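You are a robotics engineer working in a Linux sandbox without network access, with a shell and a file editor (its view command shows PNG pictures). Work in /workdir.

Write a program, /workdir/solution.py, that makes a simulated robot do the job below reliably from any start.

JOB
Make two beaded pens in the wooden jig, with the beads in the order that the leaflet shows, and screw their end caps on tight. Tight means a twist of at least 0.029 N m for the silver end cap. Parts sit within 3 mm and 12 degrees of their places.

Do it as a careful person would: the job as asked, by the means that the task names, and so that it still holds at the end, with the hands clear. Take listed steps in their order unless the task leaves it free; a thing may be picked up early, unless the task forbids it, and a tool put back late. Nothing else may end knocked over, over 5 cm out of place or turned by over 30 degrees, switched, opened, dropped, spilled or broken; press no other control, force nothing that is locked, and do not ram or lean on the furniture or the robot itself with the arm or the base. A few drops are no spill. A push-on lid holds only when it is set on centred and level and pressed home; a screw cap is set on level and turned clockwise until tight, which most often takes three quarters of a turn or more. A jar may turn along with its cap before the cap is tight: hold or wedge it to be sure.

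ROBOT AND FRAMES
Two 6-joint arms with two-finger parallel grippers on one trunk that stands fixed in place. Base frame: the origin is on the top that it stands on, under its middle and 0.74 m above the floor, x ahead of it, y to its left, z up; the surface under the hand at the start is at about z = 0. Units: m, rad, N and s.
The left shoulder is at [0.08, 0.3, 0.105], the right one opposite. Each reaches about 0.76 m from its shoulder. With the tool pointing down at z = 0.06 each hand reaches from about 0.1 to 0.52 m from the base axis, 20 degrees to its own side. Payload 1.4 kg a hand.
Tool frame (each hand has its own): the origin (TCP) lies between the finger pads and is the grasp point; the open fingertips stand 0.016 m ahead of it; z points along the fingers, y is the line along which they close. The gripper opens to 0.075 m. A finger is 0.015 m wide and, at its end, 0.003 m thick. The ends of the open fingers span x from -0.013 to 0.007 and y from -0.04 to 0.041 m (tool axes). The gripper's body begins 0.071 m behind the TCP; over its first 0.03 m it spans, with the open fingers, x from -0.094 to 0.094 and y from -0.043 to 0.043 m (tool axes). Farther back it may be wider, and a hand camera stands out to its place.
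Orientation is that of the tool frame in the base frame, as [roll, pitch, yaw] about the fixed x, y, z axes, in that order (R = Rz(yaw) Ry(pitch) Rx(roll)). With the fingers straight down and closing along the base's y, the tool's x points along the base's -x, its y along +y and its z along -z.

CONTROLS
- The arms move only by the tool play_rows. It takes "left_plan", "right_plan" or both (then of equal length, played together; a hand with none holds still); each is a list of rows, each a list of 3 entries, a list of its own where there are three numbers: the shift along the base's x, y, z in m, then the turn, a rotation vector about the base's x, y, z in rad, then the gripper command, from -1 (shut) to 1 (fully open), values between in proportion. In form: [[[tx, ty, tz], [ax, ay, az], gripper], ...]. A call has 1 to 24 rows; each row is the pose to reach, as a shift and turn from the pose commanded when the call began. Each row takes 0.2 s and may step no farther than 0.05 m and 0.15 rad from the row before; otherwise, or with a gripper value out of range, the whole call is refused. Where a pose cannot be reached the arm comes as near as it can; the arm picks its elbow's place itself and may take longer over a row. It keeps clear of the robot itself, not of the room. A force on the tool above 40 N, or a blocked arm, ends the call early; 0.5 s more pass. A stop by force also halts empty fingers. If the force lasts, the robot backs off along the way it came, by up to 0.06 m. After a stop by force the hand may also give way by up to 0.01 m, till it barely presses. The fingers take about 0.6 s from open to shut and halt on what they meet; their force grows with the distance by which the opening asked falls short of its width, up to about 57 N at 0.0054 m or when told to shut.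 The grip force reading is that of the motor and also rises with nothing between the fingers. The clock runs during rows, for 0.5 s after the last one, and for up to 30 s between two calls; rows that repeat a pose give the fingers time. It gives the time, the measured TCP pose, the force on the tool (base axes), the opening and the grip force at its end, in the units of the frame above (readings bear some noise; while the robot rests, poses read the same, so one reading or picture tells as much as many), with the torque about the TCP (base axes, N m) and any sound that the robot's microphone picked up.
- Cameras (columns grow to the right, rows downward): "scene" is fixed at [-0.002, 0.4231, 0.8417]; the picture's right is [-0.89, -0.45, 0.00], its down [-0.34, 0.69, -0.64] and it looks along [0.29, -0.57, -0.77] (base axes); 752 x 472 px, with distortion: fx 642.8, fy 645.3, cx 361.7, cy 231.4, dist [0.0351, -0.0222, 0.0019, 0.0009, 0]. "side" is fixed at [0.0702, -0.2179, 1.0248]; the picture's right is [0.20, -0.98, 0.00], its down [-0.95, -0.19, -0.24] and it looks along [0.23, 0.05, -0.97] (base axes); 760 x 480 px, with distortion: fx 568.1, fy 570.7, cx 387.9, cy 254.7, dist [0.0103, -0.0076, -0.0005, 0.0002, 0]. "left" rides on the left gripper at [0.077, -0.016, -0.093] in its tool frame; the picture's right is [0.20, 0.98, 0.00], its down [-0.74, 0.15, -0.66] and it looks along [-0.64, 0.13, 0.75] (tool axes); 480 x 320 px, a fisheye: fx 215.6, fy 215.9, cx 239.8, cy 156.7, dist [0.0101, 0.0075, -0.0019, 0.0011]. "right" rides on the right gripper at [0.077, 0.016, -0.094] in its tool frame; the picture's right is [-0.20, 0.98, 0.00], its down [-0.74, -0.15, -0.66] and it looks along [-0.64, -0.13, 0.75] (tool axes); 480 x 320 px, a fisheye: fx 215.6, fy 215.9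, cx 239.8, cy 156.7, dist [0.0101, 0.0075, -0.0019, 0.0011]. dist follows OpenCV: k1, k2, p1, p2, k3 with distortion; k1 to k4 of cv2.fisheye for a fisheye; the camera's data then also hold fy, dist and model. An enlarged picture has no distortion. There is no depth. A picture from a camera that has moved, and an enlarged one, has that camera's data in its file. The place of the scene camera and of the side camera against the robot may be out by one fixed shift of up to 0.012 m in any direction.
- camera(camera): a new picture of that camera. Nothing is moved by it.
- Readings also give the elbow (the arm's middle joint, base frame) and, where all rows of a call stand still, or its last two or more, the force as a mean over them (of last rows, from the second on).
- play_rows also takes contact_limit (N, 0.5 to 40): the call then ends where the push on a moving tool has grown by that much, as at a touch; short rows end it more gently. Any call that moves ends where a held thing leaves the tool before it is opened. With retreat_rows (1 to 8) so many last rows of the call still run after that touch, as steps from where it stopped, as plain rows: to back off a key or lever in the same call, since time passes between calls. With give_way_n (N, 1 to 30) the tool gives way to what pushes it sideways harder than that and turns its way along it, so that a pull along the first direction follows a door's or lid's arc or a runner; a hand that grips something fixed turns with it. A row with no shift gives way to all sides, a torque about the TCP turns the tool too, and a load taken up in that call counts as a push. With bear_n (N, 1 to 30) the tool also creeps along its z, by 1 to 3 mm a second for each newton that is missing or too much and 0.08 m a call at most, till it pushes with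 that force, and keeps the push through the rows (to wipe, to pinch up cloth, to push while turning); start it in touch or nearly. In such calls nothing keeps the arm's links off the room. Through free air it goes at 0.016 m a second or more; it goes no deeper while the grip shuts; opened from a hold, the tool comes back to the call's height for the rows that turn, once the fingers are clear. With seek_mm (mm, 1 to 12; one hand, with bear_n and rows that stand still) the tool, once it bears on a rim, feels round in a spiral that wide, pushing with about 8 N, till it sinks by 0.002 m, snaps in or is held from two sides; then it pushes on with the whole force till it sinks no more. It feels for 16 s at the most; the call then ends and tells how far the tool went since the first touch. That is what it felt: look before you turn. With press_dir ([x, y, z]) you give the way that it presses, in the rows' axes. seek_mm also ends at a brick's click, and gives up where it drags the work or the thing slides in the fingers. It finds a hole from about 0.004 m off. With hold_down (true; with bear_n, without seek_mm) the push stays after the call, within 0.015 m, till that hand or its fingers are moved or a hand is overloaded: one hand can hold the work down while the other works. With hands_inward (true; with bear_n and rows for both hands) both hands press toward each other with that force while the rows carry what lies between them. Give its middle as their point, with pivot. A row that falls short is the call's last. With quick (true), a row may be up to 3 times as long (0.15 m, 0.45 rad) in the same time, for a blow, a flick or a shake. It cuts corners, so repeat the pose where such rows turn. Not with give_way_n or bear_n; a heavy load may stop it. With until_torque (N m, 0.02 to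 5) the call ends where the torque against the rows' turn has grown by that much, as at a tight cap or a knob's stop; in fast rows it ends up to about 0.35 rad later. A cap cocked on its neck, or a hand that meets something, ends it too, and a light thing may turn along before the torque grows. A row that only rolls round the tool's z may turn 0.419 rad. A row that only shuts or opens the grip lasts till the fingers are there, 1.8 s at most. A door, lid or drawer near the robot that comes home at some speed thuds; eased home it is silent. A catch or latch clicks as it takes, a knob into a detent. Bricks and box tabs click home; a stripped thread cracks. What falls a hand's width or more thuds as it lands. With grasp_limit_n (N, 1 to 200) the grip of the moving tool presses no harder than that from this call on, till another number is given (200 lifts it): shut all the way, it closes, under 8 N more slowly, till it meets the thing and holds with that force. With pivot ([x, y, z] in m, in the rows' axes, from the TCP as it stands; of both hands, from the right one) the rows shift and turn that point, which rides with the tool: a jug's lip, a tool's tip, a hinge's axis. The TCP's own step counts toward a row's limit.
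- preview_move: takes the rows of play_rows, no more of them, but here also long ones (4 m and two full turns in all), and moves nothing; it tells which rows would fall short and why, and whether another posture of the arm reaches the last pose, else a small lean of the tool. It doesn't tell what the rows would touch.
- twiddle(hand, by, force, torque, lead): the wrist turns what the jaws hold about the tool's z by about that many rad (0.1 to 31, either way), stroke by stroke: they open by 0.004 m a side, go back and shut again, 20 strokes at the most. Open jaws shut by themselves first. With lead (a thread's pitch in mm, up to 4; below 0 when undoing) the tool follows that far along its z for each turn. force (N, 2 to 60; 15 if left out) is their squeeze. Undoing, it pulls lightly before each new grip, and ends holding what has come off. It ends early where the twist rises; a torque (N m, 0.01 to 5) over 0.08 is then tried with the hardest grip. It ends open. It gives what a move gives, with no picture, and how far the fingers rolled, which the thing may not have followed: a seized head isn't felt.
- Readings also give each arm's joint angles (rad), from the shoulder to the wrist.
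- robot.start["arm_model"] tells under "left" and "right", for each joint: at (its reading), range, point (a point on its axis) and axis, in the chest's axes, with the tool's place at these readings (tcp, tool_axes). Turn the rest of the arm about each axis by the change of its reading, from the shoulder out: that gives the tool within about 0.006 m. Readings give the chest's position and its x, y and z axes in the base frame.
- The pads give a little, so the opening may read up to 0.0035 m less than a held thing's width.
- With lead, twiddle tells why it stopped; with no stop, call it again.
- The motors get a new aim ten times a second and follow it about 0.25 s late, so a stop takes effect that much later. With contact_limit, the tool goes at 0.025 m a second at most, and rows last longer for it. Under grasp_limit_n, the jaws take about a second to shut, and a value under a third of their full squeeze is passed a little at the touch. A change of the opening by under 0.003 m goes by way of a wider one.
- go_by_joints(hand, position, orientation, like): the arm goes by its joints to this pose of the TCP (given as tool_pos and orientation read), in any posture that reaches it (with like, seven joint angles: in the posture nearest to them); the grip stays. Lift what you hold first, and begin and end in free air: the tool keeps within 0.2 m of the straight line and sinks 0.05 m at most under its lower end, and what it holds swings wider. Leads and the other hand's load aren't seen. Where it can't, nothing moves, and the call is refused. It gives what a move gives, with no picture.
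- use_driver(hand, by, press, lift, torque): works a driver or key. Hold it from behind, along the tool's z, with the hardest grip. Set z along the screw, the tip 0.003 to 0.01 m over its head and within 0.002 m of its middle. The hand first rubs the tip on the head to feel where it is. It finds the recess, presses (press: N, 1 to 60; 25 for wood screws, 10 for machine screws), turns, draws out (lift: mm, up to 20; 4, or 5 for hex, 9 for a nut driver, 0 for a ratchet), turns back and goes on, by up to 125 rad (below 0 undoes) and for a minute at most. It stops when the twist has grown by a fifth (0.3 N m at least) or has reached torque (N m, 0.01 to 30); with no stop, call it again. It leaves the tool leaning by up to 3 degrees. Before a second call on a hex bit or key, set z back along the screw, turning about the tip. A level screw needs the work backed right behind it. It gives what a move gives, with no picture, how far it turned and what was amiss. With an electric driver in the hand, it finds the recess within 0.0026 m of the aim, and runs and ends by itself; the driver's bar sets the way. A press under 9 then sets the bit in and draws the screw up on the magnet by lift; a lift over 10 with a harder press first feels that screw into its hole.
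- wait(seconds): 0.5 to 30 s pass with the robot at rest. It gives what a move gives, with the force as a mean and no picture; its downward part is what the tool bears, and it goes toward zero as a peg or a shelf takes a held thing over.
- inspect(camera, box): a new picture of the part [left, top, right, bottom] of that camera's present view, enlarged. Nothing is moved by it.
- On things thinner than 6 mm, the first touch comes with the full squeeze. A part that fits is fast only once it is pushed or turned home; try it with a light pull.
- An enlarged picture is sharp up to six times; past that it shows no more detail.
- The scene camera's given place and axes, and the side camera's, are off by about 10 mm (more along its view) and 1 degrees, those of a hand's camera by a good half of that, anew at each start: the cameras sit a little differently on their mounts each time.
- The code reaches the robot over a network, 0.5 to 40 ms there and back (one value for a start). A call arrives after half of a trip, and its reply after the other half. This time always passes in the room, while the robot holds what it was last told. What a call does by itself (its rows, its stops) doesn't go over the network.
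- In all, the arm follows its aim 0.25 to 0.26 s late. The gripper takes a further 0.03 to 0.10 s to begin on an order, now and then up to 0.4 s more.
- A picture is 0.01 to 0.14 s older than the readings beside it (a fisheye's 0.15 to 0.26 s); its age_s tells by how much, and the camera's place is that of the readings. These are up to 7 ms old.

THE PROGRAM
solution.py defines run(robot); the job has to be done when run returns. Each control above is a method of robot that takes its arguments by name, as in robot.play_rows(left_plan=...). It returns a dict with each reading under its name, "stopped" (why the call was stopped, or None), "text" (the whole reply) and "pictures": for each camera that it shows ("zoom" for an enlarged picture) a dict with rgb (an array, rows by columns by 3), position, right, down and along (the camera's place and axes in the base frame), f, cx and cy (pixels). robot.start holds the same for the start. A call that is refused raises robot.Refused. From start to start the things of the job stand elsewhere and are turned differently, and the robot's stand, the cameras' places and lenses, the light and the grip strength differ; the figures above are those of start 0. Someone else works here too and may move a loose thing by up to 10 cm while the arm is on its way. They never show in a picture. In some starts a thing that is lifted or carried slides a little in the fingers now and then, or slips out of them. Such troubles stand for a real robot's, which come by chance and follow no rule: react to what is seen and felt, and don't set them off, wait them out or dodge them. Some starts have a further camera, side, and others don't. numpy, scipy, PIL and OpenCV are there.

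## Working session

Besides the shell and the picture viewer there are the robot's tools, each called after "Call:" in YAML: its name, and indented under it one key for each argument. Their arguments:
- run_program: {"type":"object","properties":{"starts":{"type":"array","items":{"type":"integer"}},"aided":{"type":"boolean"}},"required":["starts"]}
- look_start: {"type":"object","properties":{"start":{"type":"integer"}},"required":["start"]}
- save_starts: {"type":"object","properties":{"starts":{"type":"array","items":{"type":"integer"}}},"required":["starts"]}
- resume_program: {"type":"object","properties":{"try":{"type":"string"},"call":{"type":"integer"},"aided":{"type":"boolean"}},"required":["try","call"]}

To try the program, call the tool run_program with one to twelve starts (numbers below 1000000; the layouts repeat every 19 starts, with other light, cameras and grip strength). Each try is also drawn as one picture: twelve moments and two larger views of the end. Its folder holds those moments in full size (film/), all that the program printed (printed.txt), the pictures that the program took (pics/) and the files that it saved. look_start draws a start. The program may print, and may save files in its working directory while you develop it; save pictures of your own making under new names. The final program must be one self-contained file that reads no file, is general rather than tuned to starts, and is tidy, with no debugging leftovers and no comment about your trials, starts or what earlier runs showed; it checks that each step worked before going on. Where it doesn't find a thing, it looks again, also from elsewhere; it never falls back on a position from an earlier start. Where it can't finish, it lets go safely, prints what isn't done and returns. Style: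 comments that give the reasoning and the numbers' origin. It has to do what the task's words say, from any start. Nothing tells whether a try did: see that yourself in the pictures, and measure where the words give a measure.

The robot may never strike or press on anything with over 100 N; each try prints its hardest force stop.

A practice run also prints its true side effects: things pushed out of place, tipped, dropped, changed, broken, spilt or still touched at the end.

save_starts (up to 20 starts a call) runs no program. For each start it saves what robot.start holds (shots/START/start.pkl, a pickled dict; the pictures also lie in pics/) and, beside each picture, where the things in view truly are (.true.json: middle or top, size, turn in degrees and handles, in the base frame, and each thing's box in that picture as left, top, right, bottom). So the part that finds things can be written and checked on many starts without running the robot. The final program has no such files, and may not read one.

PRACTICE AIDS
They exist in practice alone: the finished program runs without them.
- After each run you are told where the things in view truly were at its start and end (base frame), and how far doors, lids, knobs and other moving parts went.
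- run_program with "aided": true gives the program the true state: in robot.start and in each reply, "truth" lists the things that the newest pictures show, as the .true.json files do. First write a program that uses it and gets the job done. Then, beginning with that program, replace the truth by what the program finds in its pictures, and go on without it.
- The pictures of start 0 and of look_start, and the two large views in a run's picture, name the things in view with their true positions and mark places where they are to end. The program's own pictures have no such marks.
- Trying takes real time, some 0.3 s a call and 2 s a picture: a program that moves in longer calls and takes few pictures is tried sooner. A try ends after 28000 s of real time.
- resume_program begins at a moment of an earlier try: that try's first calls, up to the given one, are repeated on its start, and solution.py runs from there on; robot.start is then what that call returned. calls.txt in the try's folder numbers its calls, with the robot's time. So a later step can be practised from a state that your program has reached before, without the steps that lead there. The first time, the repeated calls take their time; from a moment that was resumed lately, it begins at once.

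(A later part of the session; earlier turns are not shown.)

```bash
cd /workdir; cat src/c_shape.py src/d_calib.py
```

```text
# ---------------------------------------------------------------- shapes and their outlines

def ring(radius, height, count=48):
    angle = np.arange(count) * 2 * np.pi / count
    return np.column_stack([radius * np.cos(angle), radius * np.sin(angle), np.full(count, height)])


class Kind:
    """A kind of small part: a body of revolution about its bore, measured in pictures (mm)."""

    def __init__(self, name, profile, colour=None):
        self.name, self.colour = name, colour
        profile = np.array(profile) * MM
        self.body = np.concatenate([ring(r, z) for r, z in profile])
        self.radius, self.height = profile[:, 0].max(), np.ptp(profile[:, 1])
        self.ends = profile[[0, -1]]


def bulge(diameter, height, end):
    """Profile of a bead whose side is an arc from end face to end face."""
    sag = (diameter - end) / 2
    arc = (height ** 2 / 4 + sag ** 2) / (2 * sag)
    return [(diameter / 2 - arc + np.sqrt(arc ** 2 - z ** 2), z) for z in np.linspace(-height / 2, height / 2, 13)]


# Colours are log(red / green) and log(blue / green) less those of the table, which cancels a camera's cast.
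GREY, BOARD, JIG_WOOD = (-0.12, 0.24), (-0.28, 0.24), (0.10, -0.20)
PURPLE = Kind("purple bead", bulge(18, 14.8, 9.2), (0.08, 0.95))
DAISY = Kind("daisy bead", bulge(20.9, 17.8, 10.3))
YELLOW = Kind("yellow bead", bulge(15, 14.1, 12.6), (0.02, -0.85))
PINK = Kind("pink bead", bulge(15.9, 12.6, 9.3), (0.52, 0.62))
CAP = Kind("end cap", [(6.4, -6.5), (6.3, 3.0), (5.3, 5.1), (3.2, 6.0), (0.1, 6.5)])
BEADS = (PURPLE, DAISY, YELLOW, PINK)       # the leaflet's order, from the barrel up
BORE, CHAMFER = 2 * MM, 1.0 * MM            # a bore's radius, and how far down its straight part begins

# A finger as two convex pieces, in tool axes, with y counted outward from the face of its pad.
PAD_CORNER = np.array([7, 0, 15]) * MM
FINGER_TIP = np.array([(7, 0, 15), (-4.5, 0, 15), (-20, 0, -2), (7, 0, -12), (7, 1, 15.6), (7, 2.2, 16),
                       (7, 3.3, 15.4), (-4.5, 2.3, 15.4), (7, 9, -12), (-24, 4, -6)]) * MM
FINGER_ROOT = np.array([(7, 0, -12), (7, 9, -12), (-20, 0, -2), (-24, 4, -6), (-53, 0, -36), (-53, 12, -36),
                        (7, 0, -60), (7, 38, -50), (-100, 0, -58), (-100, 20, -58)]) * MM


def on_finger(points, side, width):
    return points * [1, side, 1] + EY * side * width / 2


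def hull(pixels):
    return cv2.convexHull(np.asarray(pixels, np.float32))[:, 0].astype(float)


def trace(corners, closed=True, step=3.0):
    """An outline: rows of x, y and the normal, evenly along a line; outward for a hull."""
    corners = np.r_[corners, corners[:1]] if closed else corners
    legs = np.diff(corners, axis=0)
    run = np.r_[0, np.cumsum(norm(legs))]
    at = np.arange(step / 2, run[-1], step)
    leg = np.searchsorted(run, at) - 1
    along = unit(legs[leg])
    return np.c_[corners[leg] + along * (at - run[leg])[:, None], along[:, 1], -along[:, 0]]


def outside(outline, covers, margin=3.0):
    """The part of an outline that none of the convex covers hides."""
    for corners in covers:
        along = unit(np.roll(corners, -1, 0) - corners)
        normal = np.c_[along[:, 1], -along[:, 0]]
        outline = outline[(outline[:, :2] @ normal.T - (corners * normal).sum(1)).max(1) > margin]
    return outline


def finger_covers(view, tcp, tool, width, sides=(-1, 1)):
    return [hull(view.project(tcp + on_finger(piece, side, width) @ tool.T))
            for side in sides for piece in (FINGER_TIP, FINGER_ROOT)]


def part_outline(view, kind, centre, axis=UP, mouth=True):
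    """The silhouette of a part and, if an open end faces the camera, the mouth of its bore."""
    axes = frame_about(axis)
    outline = trace(hull(view.project(centre + kind.body @ axes.T)))
    facing = unit(view.eye - centre) @ axis
    if mouth and (facing < -0.25 or facing > 0.25 and kind is not CAP):
        circle = ring(BORE, np.sign(facing) * (kind.height / 2 - CHAMFER))
        outline = np.r_[outline, trace(hull(view.project(centre + circle @ axes.T)))]
    return outline


class Edges:
    """The edges of a picture, and the fitting of outlines to them."""

    BINS = 16
    FAINT = 0.008       # a relative slope of brightness (per px) a little above the wood's grain

    def __init__(self, view):
        self.view = view
        image = cv2.GaussianBlur(view.rgb.astype(np.float32), (0, 0), 1.4)
        light = cv2.blur(image, (41, 41)) + 20
        gx, gy = (cv2.Sobel(image, -1, *order, scale=1 / 8) / light for order in ((1, 0), (0, 1)))
        a, b = (gx * gx - gy * gy).mean(2), 2 * (gx * gy).mean(2)
        slope, angle = np.sqrt(np.hypot(a, b)), np.arctan2(b, a) / 2
        normal = np.dstack([np.cos(angle), np.sin(angle)])
        normal *= np.where(normal[..., 0] * gx.sum(2) + normal[..., 1] * gy.sum(2) < 0, -1, 1)[..., None]
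        grid = np.dstack(np.meshgrid(*map(np.arange, view.size)))
        ahead, behind = view.sample(slope, grid + normal), view.sample(slope, grid - normal)
        crest = (slope > ahead) & (slope >= behind) & (slope > self.FAINT / 2)
        slope, ahead, behind = slope[crest], ahead[crest], behind[crest]
        self.cells, self.normals = grid[crest], normal[crest]
        self.points = self.cells + self.normals * ((ahead - behind) / (4 * slope - 2 * ahead - 2 * behind))[:, None]
        self.weights = slope ** 2 / (slope ** 2 + self.FAINT ** 2)
        self.tree = cKDTree(np.c_[self.points, 6 * self.normals])
        self.maps = {}

    def map(self, index, dark):
        """How near each pixel is to an edge with the given normal."""
        key = (index % (self.BINS if dark else self.BINS // 2), dark)
        if key not in self.maps:
            agree = self.normals @ heading(index * 2 * np.pi / self.BINS)[:2]
            image = np.zeros(self.view.size[::-1], np.float32)
            image[self.cells[:, 1], self.cells[:, 0]] = \
                self.weights * np.clip(((agree if dark else np.abs(agree)) - 0.88) / 0.07, 0, 1)
            self.maps[key] = cv2.GaussianBlur(cv2.dilate(image, np.ones((3, 3))), (0, 0), 0.9)
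        return self.maps[key]

    def votes(self, outline, reach, dark):
        """The share of the outline that lies on edges, for each shift up to reach."""
        total = np.zeros((2 * reach + 1, 2 * reach + 1), np.float32)
        bins = np.round(bearing(outline[:, 2:]) * self.BINS / (2 * np.pi)).astype(int)
        for (x, y), index in zip(np.round(outline[:, :2]).astype(int) - reach, bins):
            patch = self.map(index, dark)[max(y, 0):max(y + len(total), 0), max(x, 0):max(x + len(total), 0)]
            total[max(-y, 0):, max(-x, 0):][:patch.shape[0], :patch.shape[1]] += patch
        return total / len(outline)

    def nearest(self, outline, dark):
        """For each point of an outline, how far along its normal the nearest like edge is, and its weight."""
        found = [self.tree.query(outline * [1, 1, 6 * sign, 6 * sign]) for sign in ((1,) if dark else (1, -1))]
        index = np.choose(np.argmin([f[0] for f in found], 0), [f[1] for f in found])
        gap = self.points[index] - outline[:, :2]
        agree = np.abs((self.normals[index] * outline[:, 2:]).sum(1))
        return (gap * outline[:, 2:]).sum(1), self.weights[index] * (agree > 0.9) * (norm(gap) < 4)

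    def fit(self, outline, anchor, reach, grow=0.0, swing=0.0, dark=False):
        """Shift the outline onto the edges, scaling and turning it about the anchor within grow and swing.

        With dark, the inside has to be the darker side. Returns the anchor's new place, the scale,
        the turn, and the share of the outline that was found (0 to 1).
        """
        outline = outline[self.view.holds(outline[:, :2], 3)]
        if len(outline) < 8 or len(self.points) < 8:
            return Fit(anchor, 1.0, 0.0, 0.0)
        spot, normal = (outline[:, :2] - anchor) @ [1, 1j], outline[:, 2:] @ [1, 1j]
        extent, reach = np.abs(spot).max(), int(reach)

        def placed(shift, warp):
            rows = np.c_[spot * np.exp(warp) + shift, normal * np.exp(1j * warp.imag)]
            return rows.view(float) + np.r_[anchor, 0, 0]

        def tried(limit):
            return np.linspace(-limit, limit, 1 + 2 * int(limit * extent / 3 + 0.7)) * (limit * extent > 0.9)

        lure = 1 - 0.12 * (np.hypot(*np.mgrid[-reach:reach + 1, -reach:reach + 1]) / reach) ** 2
        best = -1
        for option in (tried(grow)[:, None] + 1j * tried(swing)).ravel():
            votes = self.votes(placed(0, option)[::1 + len(spot) // 150], reach, dark) * lure
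            if votes.max() > best:
                y, x = np.unravel_index(votes.argmax(), votes.shape)
                best, warp, shift = votes.max(), option, x - reach + 1j * (y - reach)
        firmness = np.diag([0.05, 0.05, 1 / (grow + 1e-5) ** 2, 1 / (swing + 1e-5) ** 2])
        for slack in (2.0, 1.5, 1.0, 0.8, 0.8):
            now = placed(shift, warp)
            gap, weight = self.nearest(now, dark)
            weight = weight / (1 + (gap / slack) ** 2)
            lever = spot * np.conj(normal)
            J = np.c_[now[:, 2:], lever.real, -lever.imag]
            step = np.linalg.solve(J.T * weight @ J + firmness,
                                   J.T @ (weight * gap) - firmness @ [0, 0, warp.real, warp.imag])
            shift, warp = shift + step[0] + 1j * step[1], warp + step[2] + 1j * step[3]
        gap, weight = self.nearest(placed(shift, warp), dark)
        return Fit(anchor + [shift.real, shift.imag], np.exp(warp.real), warp.imag,
                   np.mean(weight * np.exp(-(gap / 1.5) ** 2)))


Fit = namedtuple("Fit", "pixel scale turn share")


# ---------------------------------------------------------------- calibration

BOARD_TOP = 10 * MM
Sighting = namedtuple("Sighting", "view direction spread")      # in the camera's axes; spread in rad


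def wood_colour(views):
    """The table's colour as this camera renders it: the median of all brownish pixels."""
    logs = np.concatenate([view.logs[:150:3, 60:-60:3].reshape(-1, 3) for view in views])
    brown = (logs[:, 0] > 0.03) & (logs[:, 0] - logs[:, 1] > 0.3) & (logs[:, 1] > -0.7)
    return np.median(logs[brown], 0)


def like(tint, colour, spread):
    """How near each pixel's colour is to the given one, from 0 to 1."""
    return np.exp(-0.5 * ((tint[..., 0] - colour[0]) ** 2 + (tint[..., 1] - colour[1]) ** 2) / spread ** 2)


def bare(tint):
    """Pixels that show the table or a bead board."""
    red, blue, light = np.moveaxis(tint, -1, 0)
    wood = (np.abs(red + 0.5 * blue) < 0.06) & (blue > -0.14) & (blue < 0.12)
    return (wood | (like(tint, BOARD, 0.07) > 0.5) & (red < -0.21)) & (light > -1.0)


def share_of(tint, colour):
    """How much of each pixel is of a strong colour, whatever dull colour it is blended with."""
    red, blue = tint[..., 0], tint[..., 1]
    along = (red * colour[0] + blue * colour[1]) / (colour[0] ** 2 + colour[1] ** 2)
    across = (red * colour[1] - blue * colour[0]) / np.hypot(*colour)
    return along * (np.abs(across) < 0.1 + 0.16 * along) * (tint[..., 2] > -1.9)


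def coloured_beads(view, kind):
    """Pixels of the round patches of a bead's colour and size that have the table round them."""
    tint = view.tint()
    share, table = share_of(tint, kind.colour), bare(tint)
    count, labels, stats, centres = cv2.connectedComponentsWithStats((share > 0.5).astype(np.uint8))
    found = []
    for label in range(1, count):
        if stats[label, 4] < 12 or not view.holds(centres[label], stats[label, 2:4].max() / 2 + 2):
            continue
        patch = np.zeros_like(labels, np.uint8)
        cv2.fillConvexPoly(patch, hull(np.argwhere(labels == label)[:, ::-1]).astype(int), 1)
        pixels = np.argwhere(patch)[:, ::-1]
        centre = pixels.mean(0)
        expected = hull(view.project(view.on_plane(centre, kind.height / 2) + kind.body))
        thin, long = np.sqrt(np.linalg.eigvalsh(np.cov(pixels.T)))
        round_it = cv2.dilate(patch, np.ones((11, 11))) > cv2.dilate(patch, np.ones((5, 5)))
        if 0.55 < len(pixels) / (cv2.contourArea(expected.astype(np.float32)) + 1e-6) < 1.7 and long < 1.45 * thin \
                and share[labels == label].max() > 0.78 and table[round_it].mean() > 0.4:
            found.append(centre)
    return found


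def fingertip(view, side, reach):
    """Where the corner of a finger's pad shows in its own hand's camera."""
    corner = view.project(view.tcp + view.tool @ on_finger(PAD_CORNER, side, view.width))
    outline = trace(finger_covers(view, view.tcp, view.tool, view.width, [side])[0], step=1.5)
    return view.edges.fit(outline[norm(outline[:, :2] - corner) < 40], corner, reach, swing=0.1, dark=True)


def robust_fit(misses, start, centre, spread, slack, rounds):
    """Gauss-Newton with Cauchy's weights on pairs of misses, each value held near its centre by its spread."""
    x = start.copy()
    for _ in range(rounds):
        miss = misses(x)
        J = np.array([(misses(x + step) - miss).ravel() for step in np.diag(spread * 1e-4)]).T * 1e4
        weight = np.repeat(1 / (1 + (norm(miss) / (3 * slack)) ** 2), 2) / slack
        x -= spread * np.linalg.solve(J.T * weight @ J + np.eye(len(x)),
                                      J.T @ (weight * miss.ravel()) + (x - centre) / spread)
    misses(x)
    return x


class Calibration:
    """Bundle adjustment of both arms' errors against things that are seen from several postures."""

    SPREAD = np.r_[0.012, 0.015, 0.012, 0.04, 0.035, 0.035,     # joint offsets: 2 to 6 degrees, most in the wrist
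                   1e-6, 0.015, 0.015, 0.05, 0.03, 1e-6,        # flex per kg m
                   [0.006] * 3, [0.01] * 3,                     # the camera's shift and turn
                   0.012, 0.004, 0.004, 0.008, 0.015, 1e-6]     # the base's shift and lean

    def __init__(self, rig):
        self.arms = rig.arms
        self.tips = []      # (point in the tool's axes, sighting)

    def solve(self, marks, slack=1.0, rounds=3):
        """Fit the arms and the places of the marks: things with a centre, sightings and a known height."""
        groups = []
        for arm in self.arms:
            seen = [(i, s) for i, mark in enumerate(marks) for s in mark.sightings if s.view.arm is arm]
            tips = [(point, s) for point, s in self.tips if s.view.arm is arm]
            both = [s for _, s in seen + tips]
            groups.append((np.array([i for i, _ in seen], int), np.reshape([s.view.q for _, s in seen], (-1, 6)),
                           np.reshape([point for point, _ in tips], (-1, 3)),
                           np.reshape([s.direction for s in both], (-1, 3)), np.array([s.spread for s in both])))
        cameras = {}

        def misses(x):
            centres, out = x[48:].reshape(-1, 3), []
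            for arm, errors, (index, q, tips, directions, spreads) in zip(self.arms, x[:48].reshape(2, 24), groups):
                if cameras.get(arm, [None])[0] != errors.tobytes():
                    arm.correct(errors.copy())
                    # The fingertips are read only some millimetres wrong in the starting posture.
                    home = (arm.pose(arm.chain.rest)[0] - arm.chain.tcp)[:2] / (5 * MM)
                    cameras[arm] = errors.tobytes(), *arm.camera(q), home
                _, eye, axes, home = cameras[arm]
                towards = np.r_[np.einsum("ni,nij->nj", centres[index] - eye, axes), (tips - arm.lens) @ arm.lens_axes]
                out += [(unit(towards) - directions)[:, :2] / spreads[:, None], [home]]
            return np.concatenate(out)

        heights = [mark.expected_height() for mark in marks]
        x = robust_fit(misses, np.concatenate([arm.errors for arm in self.arms] + [mark.centre for mark in marks]),
                       np.concatenate([np.zeros(48)] + [[*m.centre[:2], z] for m, (z, _) in zip(marks, heights)]),
                       np.concatenate([self.SPREAD] * 2 + [[0.1, 0.1, leeway] for _, leeway in heights]), slack, rounds)
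        for mark, centre in zip(marks, x[48:].reshape(-1, 3)):
            mark.centre = centre


class Part:
    """A bead or cap as far as it is known."""

    def __init__(self, kind, centre, sightings=()):
        self.kind, self.centre, self.sightings = kind, centre, list(sightings)
        self.axis, self.floor = UP, None

    def expected_height(self):
        """The height of its middle, and how far that may be off."""
        if self.floor is None:
            return self.kind.height / 2 + BOARD_TOP / 3, 5 * MM
        return self.floor + self.kind.height / 2, 0.5 * MM


def gather(kind, sightings, radius):
    """Group sightings by where their rays come down: the fullest group first, one sighting a view."""
    parts, height = [], kind.height / 2 + BOARD_TOP / 3
    while len(sightings) > 1:
        eyes = np.array([s.view.eye for s in sightings])
        rays = np.array([s.view.axes @ s.direction for s in sightings])
        spots = eyes + rays * ((height - eyes[:, 2]) / rays[:, 2])[:, None]
        apart = norm(np.cross(spots[:, None] - eyes, rays))
        weight = np.exp(-(apart / radius) ** 2)
        best = weight.sum(1).argmax()
        members = {id(sightings[i].view): i for i in np.argsort(-apart[best]) if apart[best, i] < 1.5 * radius}
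        members = list(members.values())
        if len(members) < 2:
            break
        parts.append(Part(kind, np.median(spots[members], 0), [sightings[i] for i in members]))
        sightings = [s for i, s in enumerate(sightings) if i not in members]
    return parts
```

```bash
cd /workdir; cat tmp/a.py tmp/t1.py tmp/b.py dev/rec.py dev/lib.py
```

```text
import sys; sys.path.insert(0,'dev')
from lib import *
RUNS=['032_start%d'%s for s in (96,97,101,102,105,108,109,110,111,113)]
def calib(r,pr=True):
    rig,V=views(r); W=[v for v in V if v.fisheye is not None]; cal=Calibration(rig); t0=time.time()
    for a in rig.arms: a.wood=wood_colour([v for v in W if v.arm is a])
    FV=[(v,s) for v,sides in zip(V[:6],[(-1,),(1,),(-1,),(1,),(-1,1),(-1,1)]) for s in sides]
    S={k:[Sighting(v,v.direction(p),0.0012) for v in W for p in coloured_beads(v,k)] for k in BEADS if k.colour}
    for rad,slack in ((0.04,8),(0.015,3),(0.008,1),(0.008,1)):
        F=[fingertip(v,s,170 if slack>3 else 20) for v,s in FV]
        cal.tips=[(on_finger(PAD_CORNER,s,v.width),Sighting(v,v.direction(f.pixel),0.001)) for (v,s),f in zip(FV,F) if f.share>0.4]
        P=[p for k in S for p in gather(k,S[k],rad)[:2]]
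        if slack==1:
            for p in P: p.floor=BOARD_TOP*(old[np.argmin(norm(old-p.centre)),2]-p.kind.height/2>BOARD_TOP/2)
        cal.solve(P,slack); old=np.array([p.centre for p in P])
        for v in V: v.place()
    T=truth(int(r.split('start')[1]))
    if pr:
      print(r,'%.1f'%(time.time()-t0),end='')
      e=np.array([norm(unit((p.centre-s.view.eye)@s.view.axes)-s.direction) for p in P for s in p.sightings])*1000
      print('  ',*[(len(p.sightings),*((p.centre-min(T,key=lambda t:norm(t['centre']-p.centre))['centre'])*1000).round().astype(int).tolist()) for p in P],'med %.1f max %.1f mrad'%(np.median(e),e.max()))
      0 and print('   tips',np.array([norm(unit((p-s.view.arm.lens)@s.view.arm.lens_axes)-s.direction) for p,s in cal.tips])*1000)
    return rig,V,W,P,FV,cal
if __name__=='__main__':
  ims=[]
  for r in RUNS:
    rig,V,W,P,FV,cal=calib(r)
    for v,s in FV*(len(ims)<32):
        a=v.project(v.tcp+v.tool@on_finger(PAD_CORNER,s,v.width)); im=None
        for c in finger_covers(v,v.tcp,v.tool,v.width,[s]): im=draw(v,trace(c),im=im)
        ims.append(crop(im,a+[0,90],115))
  show(ims,8,gamma=0.7)
SURVEY=np.array([(0,-0.05,1.5,1.47,1.57,0),(0.05,-0.25,1.7,1.48,1.57,1.0),(0.0,-0.45,1.9,1.48,1.57,0.0),(0.25,0,1.47,1.48,1.6,-1.4),(0.3,0.05,1.2,1.45,1.57,0),(0.75,0.15,1.3,1.48,1.85,1.4),(0.85,0.1,1.32,1.45,1.57,0),(0.7,0.1,1.37,1.48,1.5,-1.6),(1.2,-0.45,1.9,1.48,1.57,-0.3),(0.6,-0.3,1.75,1.48,1.57,0)])
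import sys,glob,json; sys.path.insert(0,'/workdir/dev')
from rec import Rec
import os
def run(robot):
    s=int(os.getcwd().split('start')[-1])%19; T={}
    for f in glob.glob(f'/workdir/shots/{s}/pics/*.true.json'):
        for t in json.load(open(f))['things']:
            if t['size'][0]<0.03 and t['size'][1]<0.03 and t['size'][2]<0.04: T[tuple(t['centre'])]=t
    rig=Rig(Rec(robot)); L,R=rig.arms
    rig.play({a:[np.r_[a.q[0],SURVEY[0][1:]]] for a in rig.arms})
    for a in rig.arms: a.anchor()
    for g in (1,-0.5):
        for a in rig.arms: a.jaws=g
        rig.play({a:[SURVEY[2]] for a in rig.arms})
        for a in rig.arms:
            p,Rt=a.pose()
            for s in ((-1,1) if g==1 else (0,)): a.zoom(p+Rt@[0,s*a.width/2,0.003],0.02)
    for a in rig.arms: a.jaws=1
    oL=[2,1,0,3,4,5,6,7,8,9]; oR=[9,8,7,6,5,4,3,0,1,2]; n=0; cnt={}
    for i,j in zip(oL,oR):
        r=rig.play({L:[SURVEY[i]],R:[SURVEY[j]]}); e=[abs(a.q-a.aim).max().round(3) for a in rig.arms]
        if r or max(e)>0.025: print(i,j,r,e)
        for a in rig.arms:
            v=a.look(); n+=1
            P=[np.array(c) for c in T if T[c]['name'][:3] in ('sil','bla','pin','yel','pur') and v.holds(v.project(np.array(c)),25) and v.project(np.array(c))[1]<170]
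            P.sort(key=lambda p:cnt.get(tuple(p),0)*0.06+norm(p-v.eye))
            for p in P[:2]: cnt[tuple(p)]=cnt.get(tuple(p),0)+1
            for p in P[:2]: a.zoom(p,0.02)
import sys,os; sys.path.insert(0,'tmp')
from a import *
ims=[]
for r in (RUNS[1],RUNS[4]):
    rig,V,W,P,FV,cal=calib(r,False)
    X,Y=np.meshgrid(np.arange(0.75,-0.03,-0.002),np.arange(0.62,-0.55,-0.002),indexing='ij'); G=np.dstack([X,Y,X*0+0.008])
    C=[];Wt=[];B=[]
    for v in W:
        m=np.ones(v.size[::-1],np.uint8)
        for c in finger_covers(v,v.tcp,v.tool,v.width): cv2.fillConvexPoly(m,c.astype(int),0)
        m[v.rgb.max(2)<8]=0; m=cv2.erode(m,np.ones((5,5)),borderValue=0)
        px=v.project(G); d=G-v.eye; w=v.sample(m.astype(np.float32),px)*v.holds(px)*(0.3/norm(d))**3; C.append(v.sample(v.tint(),px)); Wt.append(w); B.append(v.sample(bare(v.tint()).astype(np.float32),px))
    C=np.array(C);Wt=np.array(Wt);B=np.array(B)
    M=(C*Wt[...,None]).sum(0)/(Wt.sum(0)[...,None]+1e-9)+[0.15,-0.3,5.0]
    ims+=[np.clip(np.exp(np.dstack([M[...,0]+M[...,2],M[...,2],M[...,1]+M[...,2]])),0,255).astype(np.uint8),((B*Wt).sum(0)/(Wt.sum(0)+1e-9)*255).astype(np.uint8)]
    v=W[4]; im=v.rgb.copy(); im[bare(v.tint())]//=2
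    for c in finger_covers(v,v.tcp,v.tool,v.width): draw(v,trace(c),im=im)
    ims.append(im[::-1,::-1])
show(ims,3)
"""dev only: record / replay of robot calls"""
import pickle,glob,os,cv2,numpy as np
class Refused(Exception): pass
def pack(r):
    if isinstance(r,str) or not r.get('pictures'): return r
    return dict(r,pictures={k:dict(p,rgb=cv2.imencode('.png',p['rgb'])[1].tobytes()) for k,p in r['pictures'].items()})
def unpack(r):
    if isinstance(r,str) or not r.get('pictures'): return r
    return dict(r,pictures={k:dict(p,rgb=cv2.imdecode(np.frombuffer(p['rgb'],np.uint8),1) if isinstance(p['rgb'],bytes) else p['rgb']) for k,p in r['pictures'].items()})
class Rec:
    def __init__(s,robot,run=None,upto=0):
        s.robot=robot; s.n=0; s.old=[]; s.upto=upto; s.f=None; s.k=0
        s.Refused=robot.Refused if robot else Refused
        if run:
            s.old=read(run,False); s.start=unpack(s.old.pop(0))
        else: s.start=robot.start
        if robot: s.put(pack(s.start))
    def put(s,x):
        if s.f is None or s.f.tell()>30e6: s.f=open('log%02d.pkl'%s.k,'wb'); s.k+=1
        pickle.dump(x,s.f); s.f.flush()
    def __getattr__(s,name):
        def call(**kw):
            n=s.n
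            if s.old and (n<s.upto or not s.robot):
                if n>=len(s.old): raise EOFError('log ends')
                nm,k0,p=s.old[n]; r=unpack(p)
                if nm!=name: raise EOFError(f'replay diverged at {n}: {nm} vs {name}')
            else:
                try: r=getattr(s.robot,name)(**kw)
                except s.Refused as e: r=str(e)
                p=pack(r)
            s.n+=1
            if s.robot: s.put((name,kw,p))
            if isinstance(r,str): raise s.Refused(r)
            return r
        return call
def read(run,full=True):
    out=[]
    for fn in sorted(glob.glob(f'/workdir/runs/{run}/log*.pkl')):
        f=open(fn,'rb')
        while True:
            try: out.append(pickle.load(f))
            except (EOFError,pickle.UnpicklingError): break
    return [unpack(out[0])]+[(n,k,unpack(r)) for n,k,r in out[1:]] if full else out
import sys,glob,pickle,json,time; sys.path.insert(0,'/workdir/dev')
from rec import *
exec(compile(''.join(open(f).read() for f in sorted(glob.glob('/workdir/src/*.py'))),'/workdir/tmp/all.py','exec'))
open('/workdir/tmp/all.py','w').write(''.join(open(f).read() for f in sorted(glob.glob('/workdir/src/*.py'))))
np.set_printoptions(precision=2,suppress=True,linewidth=190)
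def views(run):
    log=read(run); rob=type('R',(),{'start':log[0]}); rig=Rig(rob); V=[]
    for n,k,r in log[1:]:
        if isinstance(r,str): continue
        if n in('camera','inspect'):
            a=rig.arms[k['camera']=='right']; p=r['pictures']['zoom' if n=='inspect' else a.side]; v=View(a,p); v.pic=p; v.n=len(V); V.append(v)
        elif 'left_tool_pos' in r: rig.note(r)
    return rig,V
def truth(s):
    T={}
    for f in glob.glob(f'/workdir/shots/{s%19}/pics/*.true.json'):
        for t in json.load(open(f))['things']: T[(t['name'],tuple(t['centre']))]=t
    return list(T.values())
def show(ims,cols=4,name='m',gamma=1):
    ims=[np.dstack([i]*3) if i.ndim==2 else i for i in ims]; H=max(i.shape[0] for i in ims); W=max(i.shape[1] for i in ims)
    ims=[np.pad(i,((0,H-i.shape[0]),(0,W-i.shape[1]),(0,0))) for i in ims]; ims+=[ims[0]*0]*(-len(ims)%cols if len(ims)>cols else 0)
    M=np.vstack([np.hstack(ims[i:i+cols]) for i in range(0,len(ims),cols)])
    cv2.imwrite(f'/workdir/tmp/{name}.png',(255*(M[...,::-1]/255.)**gamma).astype(np.uint8))
def dots(im,px,col=(0,255,0),r=1):
    for p in np.reshape(px,(-1,2)):
        if np.abs(p).max()<5000: cv2.circle(im,(int(p[0]*16),int(p[1]*16)),r*16,col,-1,cv2.LINE_AA,4)
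    return im
import os
if os.path.exists('/workdir/tmp/m.png'): os.remove('/workdir/tmp/m.png')
def draw(v,ol,f=None,anchor=None,im=None,col=(0,255,0)):
    im=v.rgb.copy() if im is None else im; p=ol[:,:2]
    if f is not None:
        z=((p-anchor)@[1,1j])*f.scale*np.exp(1j*f.turn); p=np.c_[z.real,z.imag]+f.pixel
    for x,y in np.round(p).astype(int):
        if 0<=x<im.shape[1] and 0<=y<im.shape[0]: im[y,x]=col
    return im
def label(im,t,y=14):
    im=np.ascontiguousarray(im); cv2.putText(im,t,(3,y),0,0.45,(255,255,0),1,cv2.LINE_AA); return im
def crop(im,c,h,k=1):
    c=np.round(c).astype(int); im=np.pad(im,((h*4,h*4),(h*4,h*4),(0,0))); c=np.clip(c+4*h,h,np.array(im.shape[1::-1])-h)
    return cv2.resize(im[c[1]-h:c[1]+h,c[0]-h:c[0]+h][::-1,::-1],None,fx=k,fy=k,interpolation=cv2.INTER_NEAREST if k>=1 else cv2.INTER_AREA)
```

```bash
cd /workdir; cat dev/ex.py; cat tmp/c.py; ls tmp runs | head -120; df -h /workdir | tail -1
```

```text
import sys,pickle
from kin import *
import cv2
class Arm:
    def __init__(s,robot,side):
        s.robot=robot;s.side=side;s.k=Kin(robot.start,side);s.g=1;s.r=robot.start
    def note(s,r):
        s.r=r; s.pm=np.array(r[s.side+'_tool_pos']); s.Rm=rpy(r[s.side+'_orientation']); s.qm=np.array(r[s.side+'_joint angles'])[J]
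        if r['stopped']: print('STOP',r['stopped'])
        return r
    def go(s,p,R):
        s.p=np.array(p,float);s.R=R
        return s.note(s.robot.go_by_joints(hand=s.side,position=list(p),orientation=list(torpy(R))))
    def move(s,p,R=None,g=None,v=0.03,hold=0,**kw):
        p=np.array(p,float);R=s.R if R is None else R; s.g=s.g if g is None else g
        w=lg(R@s.R.T); n=int(max(1,np.ceil(np.linalg.norm(p-s.p)/v),np.ceil(np.linalg.norm(w)/0.12)))
        rows=[[list((p-s.p)*i/n),list(w*i/n),s.g] for i in range(1,n+1)]; rows+=rows[-1:]*hold
        r=s.robot.play_rows(**{s.side+'_plan':rows},**kw); s.p=p;s.R=R
        return s.note(r)
    def sync(s):
        s.note(s.robot.start if s.r is s.robot.start else s.r); s.go(s.pm+[0,0,0.005],s.Rm)
    def jmove(s,q,g=None,hold=0):
        s.g=s.g if g is None else g
        q0=s.k.ik(s.p,s.R,s.qm); n=1
        while True:
            T=[s.k.fk(q0+(q-q0)*i/n) for i in range(n+1)]
            if all(np.linalg.norm(a[0]-b[0])<0.045 and np.linalg.norm(lg(a[1]@b[1].T))<0.14 for a,b in zip(T,T[1:])): break
            n+=1
        T=T[1:]+T[-1:]*hold
        for i in range(0,len(T),18):
            rows=[[list(p-s.p),list(lg(R@s.R.T)),s.g] for p,R in T[i:i+18]]
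            s.note(s.robot.play_rows(**{s.side+'_plan':rows})); s.p,s.R=T[i:i+18][-1]
        return s.r
    def grip(s,g,**kw):
        s.g=g
        return s.note(s.robot.play_rows(**{s.side+'_plan':[[[0,0,0],[0,0,0],g]]},**kw))
def proj(c,P):
    d=np.asarray(P,float)-c['position']; x=d@c['right'];y=d@c['down'];z=d@c['along']
    if c.get('model')=='fisheye':
        r=np.hypot(x,y)+1e-12;t=np.arctan2(r,z);k=c['dist'];td=t*(1+k[0]*t**2+k[1]*t**4+k[2]*t**6+k[3]*t**8); x=x/r*td;y=y/r*td
    else:
        x=x/z;y=y/z
        if 'dist' in c:
            k=c['dist'];r2=x*x+y*y;s=1+k[0]*r2+k[1]*r2*r2+k[4]*r2**3
            x,y=x*s+2*k[2]*x*y+k[3]*(r2+2*x*x),y*s+k[2]*(r2+2*y*y)+2*k[3]*x*y
    return np.stack([c['f']*x+c['cx'],c.get('fy',c['f'])*y+c['cy']],-1)
def zoomat(robot,cam,c,P,half):
    u,v=proj(c,P); h,w=c['rgb'].shape[:2]; u=np.clip(u,half,w-half); v=np.clip(v,half,h-half); return robot.inspect(camera=cam,box=[int(u-half),int(v-half),int(u+half),int(v+half)])['pictures']['zoom']
CAL={'left':dict(off=[-19.7,22.5,-21.6,45.7,-11.,2.6],flex=[0,33.4,33.8,81.8,27,69.8],mnt=[4.7,0.1,-6.3,6.9,0.5,-2.5]),
     'right':dict(off=[15.3,-28.5,32.6,-36.7,30.1,32.6],flex=[0,70.8,-59.9,113,463.7,-116.5],mnt=[-4.5,-4.4,9.2,11.6,5.3,1.4])}
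def camR(p): return Rot.from_matrix(np.c_[p['right'],p['down'],p['along']]).as_matrix()
class CArm(Arm):
    def dq(s,q):
        c=CAL[s.side]; p,R,Jm,P=s.k.fk(q,True); cg=p+R@[-0.04,0,-0.12]
        tau=np.array([Jm[3:,j]@np.cross(cg-P[j],[0,0,-1.]) for j in range(6)])
        return (np.array(c['off'])+np.array(c['flex'])*tau)/1000
    def qread(s): return s.k.ik(s.pm,s.Rm,s.qm)
    def true(s):
        q=s.qread(); return s.k.fk(q+s.dq(q))
    def qfor(s,p,R):
        q=s.k.ik(np.array(p,float),R,s.qm); return q-s.dq(q)
    def to(s,p,R,g=None,it=3,tol=0.0008,line=False,**kw):
        q=s.qfor(p,R)
        if (q<s.k.rng[:,0]).any() or (q>s.k.rng[:,1]).any(): print('LIMIT',q)
        if line: s.move(*s.k.fk(q),g=g,**kw)
        else: s.jmove(q,g=g)
        for i in range(it):
            e=np.array(p)-s.true()[0]
            if np.linalg.norm(e)<tol: break
            s.move(s.p+0.8*e)
        print(s.side,'at',(s.true()[0]*1000).round(1),'err',((s.true()[0]-p)*1000).round(1),s.r[s.side+'_contact_force'],s.r[s.side+'_gripper_width'])
    def cam(s,pic):
        m=np.array(CAL[s.side]['mnt'])/1000; p,R=s.true(); c=dict(pic)
        c['position']=p+R@(s.Rm.T@(pic['position']-s.pm)+m[:3]); c['right'],c['down'],c['along']=(R@rv(m[3:])@s.Rm.T@camR(pic)).T
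        return c
    def look(s,P,half=40,log=None):
        c=dict(s.robot.start['pictures'][s.side]); st=s.robot.start
        R0=rpy(st[s.side+'_orientation']);p0=np.array(st[s.side+'_tool_pos'])
        Rc=s.Rm@R0.T@camR(c); c['position']=s.pm+s.Rm@R0.T@(c['position']-p0); c['right'],c['down'],c['along']=Rc.T
        z=s.cam(zoomat(s.robot,s.side,s.cam(c),P,half)); z['tool']=s.true(); z['side']=s.side
        LOG.append(z); return z
LOG=[]
def T(robot,name,near=None):
    ts=[t for t in robot.camera(camera='side')['truth'] if t['name'].startswith(name)]
    if near is not None: ts.sort(key=lambda t:np.linalg.norm(np.array(t['centre'])-near))
    return ts
def tr(robot,A,name,near):
    ts=[t for t in robot.camera(camera=A.side)['truth'] if t['name'].startswith(name) and 'rack' not in t['name']]
    ts.sort(key=lambda t:np.linalg.norm(np.array(t['centre'])-near)); t=ts[0]
    print('   ',name,t['centre'],t['yaw'],t['tilt'],t['foot_top_z']); return np.array(t['centre'])
def rows(A,ds,**kw):
    r=A.note(A.robot.play_rows(**{A.side+'_plan':[[list(np.array(d)/1000),[0,0,0],A.g] for d in ds]},**kw)); A.p=A.p+np.array(ds[-1])/1000; st(A); return r
def st(A): print((A.true()[0]*1000).round(1),((A.p-A.pm)*1000).round(1),A.r[A.side+'_contact_force'],A.r[A.side+'_torque'],A.r[A.side+'_gripper_width'],[l for l in A.r['text'].split('\n') if not l.startswith(('left','right','chest','time'))])
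def save(robot,*arms): pickle.dump((START[0],[{k:v for k,v in A.__dict__.items() if k!='robot'} for A in arms]),open('state.pkl','wb'))
START=[None]
def load(robot,run):
    import glob
    s,ds=pickle.load(open(glob.glob(f'/workdir/runs/{run}*/state.pkl')[0],'rb')); START[0]=s; robot.start=s; out=[]
    for d in ds:
        A=CArm.__new__(CArm); A.__dict__.update(d); A.robot=robot; out.append(A)
    return out
def path(A,poses,**kw):
    r=A.note(A.robot.play_rows(**{A.side+'_plan':[[list(p-A.p),list(lg(R@A.R.T)),A.g] for p,R in poses]},**kw)); A.p,A.R=poses[-1]; return r
def tru(robot,A,name,near):
    ts=[t for t in robot.camera(camera=A.side)['truth'] if t['name'].startswith(name) and 'rack' not in t['name']]
    ts.sort(key=lambda t:np.linalg.norm(np.array(t['centre'])-near)); return ts[0]
def pick(robot,A,name,near,yaw,tilt,force=15,back=0.010):
    t=tru(robot,A,name,near) if False else [t for t in T(robot,name,near)][0]
    P=np.array(t['centre']); P[2]=np.mean(t['foot_top_z']); Rt=tool(yaw,tilt)
    A.to(P+[0,0,0.10],Rt,g=0.2,it=0)
    A.to(P-Rt[:,2]*back+[0,0,0.02],Rt,line=True)
    A.to(P-Rt[:,2]*back,Rt,line=True,it=1)
    A.grip(-1,grasp_limit_n=force); print('width',A.r[A.side+'_gripper_width'])
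    A.move(A.p+[0,0,0.18],v=0.03)
def servo(robot,A,name,goal,n=3,ax=(1,1,1)):
    for i in range(n):
        c=tr(robot,A,name,goal); e=(goal-c)*ax
        if np.abs(e).max()<0.0007: break
        A.move(A.p+e*(1 if i else 0.9))
import itertools
def fuse(k,r,side):
    q=np.array(r[side+'_joint angles'])[J]; p,R,Jm,_=k.fk(q,True)
    e=np.r_[np.array(r[side+'_tool_pos'])-p,lg(rpy(r[side+'_orientation'])@R.T)]; w=1/np.array([1e-4]*3+[8e-4]*3)
    A=np.vstack([Jm*w[:,None],np.eye(6)/3.5e-4]); return q+np.linalg.lstsq(A,np.r_[e*w,np.zeros(6)],rcond=None)[0]
CArm.qread=lambda s:fuse(s.k,s.r,s.side)
SUB=[c for n in (1,2,3) for c in itertools.combinations(range(5),n)]+[tuple(range(6))]
def drive(A,d,extra=None,**kw):
    if not hasattr(A,'lag'): A.lag=np.array([[-4,-9,-5,-5,-4.5,-4],[4,9,5,5,4.5,4]])/1000
    q=A.qread(); qc=q+d+np.where(d>0,A.lag[1],np.where(d<0,A.lag[0],A.lag.mean(0)))
    path(A,[A.k.fk(qc)],**kw); qa=A.qread()
    for j in range(6):
        mv=qa[j]-q[j]; l=qc[j]-qa[j]
        if d[j]: i=int(d[j]>0); A.lag[i,j]+=0.15*(l-A.lag[i,j])
        elif abs(mv)>0.001: A.lag[:,j]-=0.15*mv
    return qa-q
def fine(A,pt,goal,tol,n=10,log=None):
    tol=np.array(tol)
    for it in range(n):
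        q=A.qread(); p,R,Jm,_=A.k.fk(q,True); r=R@pt; e=(goal-p-r)/tol
        if log is not None: log.append(e*tol)
        if np.hypot(*e[:2])<1 and abs(e[2])<1: return it
        Jp=(Jm[:3]+np.cross(Jm[3:].T,r).T)/tol[:,None]; Ja=np.vstack([Jp,Jm[3:]/0.03]); ea=np.r_[e,0,0,0]; best=None
        for c in SUB:
            c=list(c); x=np.linalg.lstsq(Ja[:,c],ea,rcond=None)[0]
            cost=((ea-Ja[:,c]@x)**2).sum()+(Jp[:,c]**2).sum()*0.0012**2
            if best is None or cost<best[0]: best=(cost,c,x)
        d=np.zeros(6); d[best[1]]=best[2]; drive(A,d)
    return n

def down(A,dz):
    d=np.zeros(6); d[1]=-dz/A.k.fk(A.qread(),True)[2][2,1]; a=A.pm; lag=A.lag.copy(); drive(A,d); A.lag=lag; return (A.pm-a)*1000
def thread(robot,A,name,top,h,dz=0.007):
    offs=[]; Z=np.array([0,0,1.]); f=A.Rm[:,2]*[1,1,0]; f/=np.linalg.norm(f)
    for t in range(6):
        for i in range(2):
            offs.append(np.array(tru(robot,A,name,top)['centre'])-A.pm); off=np.mean(offs[-4:],0)
            n=fine(A,np.zeros(3),top+Z*(h/2+0.0025)-off-f*0.0004,[0.0004,0.0004,0.001],n=7)
        m=down(A,dz); c=tru(robot,A,name,top); print(name,t,n,m.round(1),c['centre'],c['foot_top_z'],A.r[A.side+'_contact_force'])
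        if c['foot_top_z'][0]<top[2]-0.0015: return True
        down(A,-0.006)
import sys; sys.path.insert(0,'dev')
from lib import *
K={'pur':PURPLE,'bla':DAISY,'yel':YELLOW,'pin':PINK,'sil':CAP}
def zs():
    for r,t,c,d in pickle.load(open('tmp/z.pkl','rb')):
        v=View.__new__(View); v.__dict__=d; v.arm=type('A',(),dict(wood=d['wood'])); yield r,t,c,K[t['name'][:3]],v
if __name__=='__main__':
  S={}; I={}
  for r,t,c,k,v in zs():
    if t['tilt']>5: continue
    a=v.project(c); ol=part_outline(v,k,c); f=v.edges.fit(ol,a,30,grow=0.06); S.setdefault(k.name,[]).append((f.scale,f.share,norm(c-v.eye)))
    I.setdefault(k.name,[]).append((norm(c-v.eye),label(crop(draw(v,ol,f,a),f.pixel,62,1.5),'%.2f %.3f'%(f.share,f.scale)))); del v.edges
  for k in S: s=np.array(S[k]); print(k,len(s),'scale %.3f +- %.3f'%(np.median(s[:,0]),s[:,0].std()),'share',np.percentile(s[:,1],[0,10,50,90]))
  show([im for k in I for d,im in sorted(I[k],key=lambda x:x[0])[:20:2]],10,gamma=0.7)
runs:
002_start0
003_start0
004_start0
005_start0
006_start0
006_start19
007_start0
007_start19
008_start0
009_start0
010_start0
011_start0
012_start0
013_start0
014_start0
015_start0
016_start0
017_start0
018_start0
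019_start0
020_start0
021_start0
022_start11
023_start11
025_start0
026_start0
027_start0
028_start0
029_start0
030_start0
031_start0
032_start101
032_start102
032_start105
032_start108
032_start109
032_start110
032_start111
032_start113
032_start96
032_start97

tmp:
a.png
a.py
all.py
an.py
b.png
b.py
ba.pkl
c.png
c.py
col.py
d.py
lay.py
m.png
scene0.png
scene1.png
scene2.png
scene3.png
scene4.png
t1.py
z.pkl
/dev/vda        252G  2.2G   79G   3% /
```

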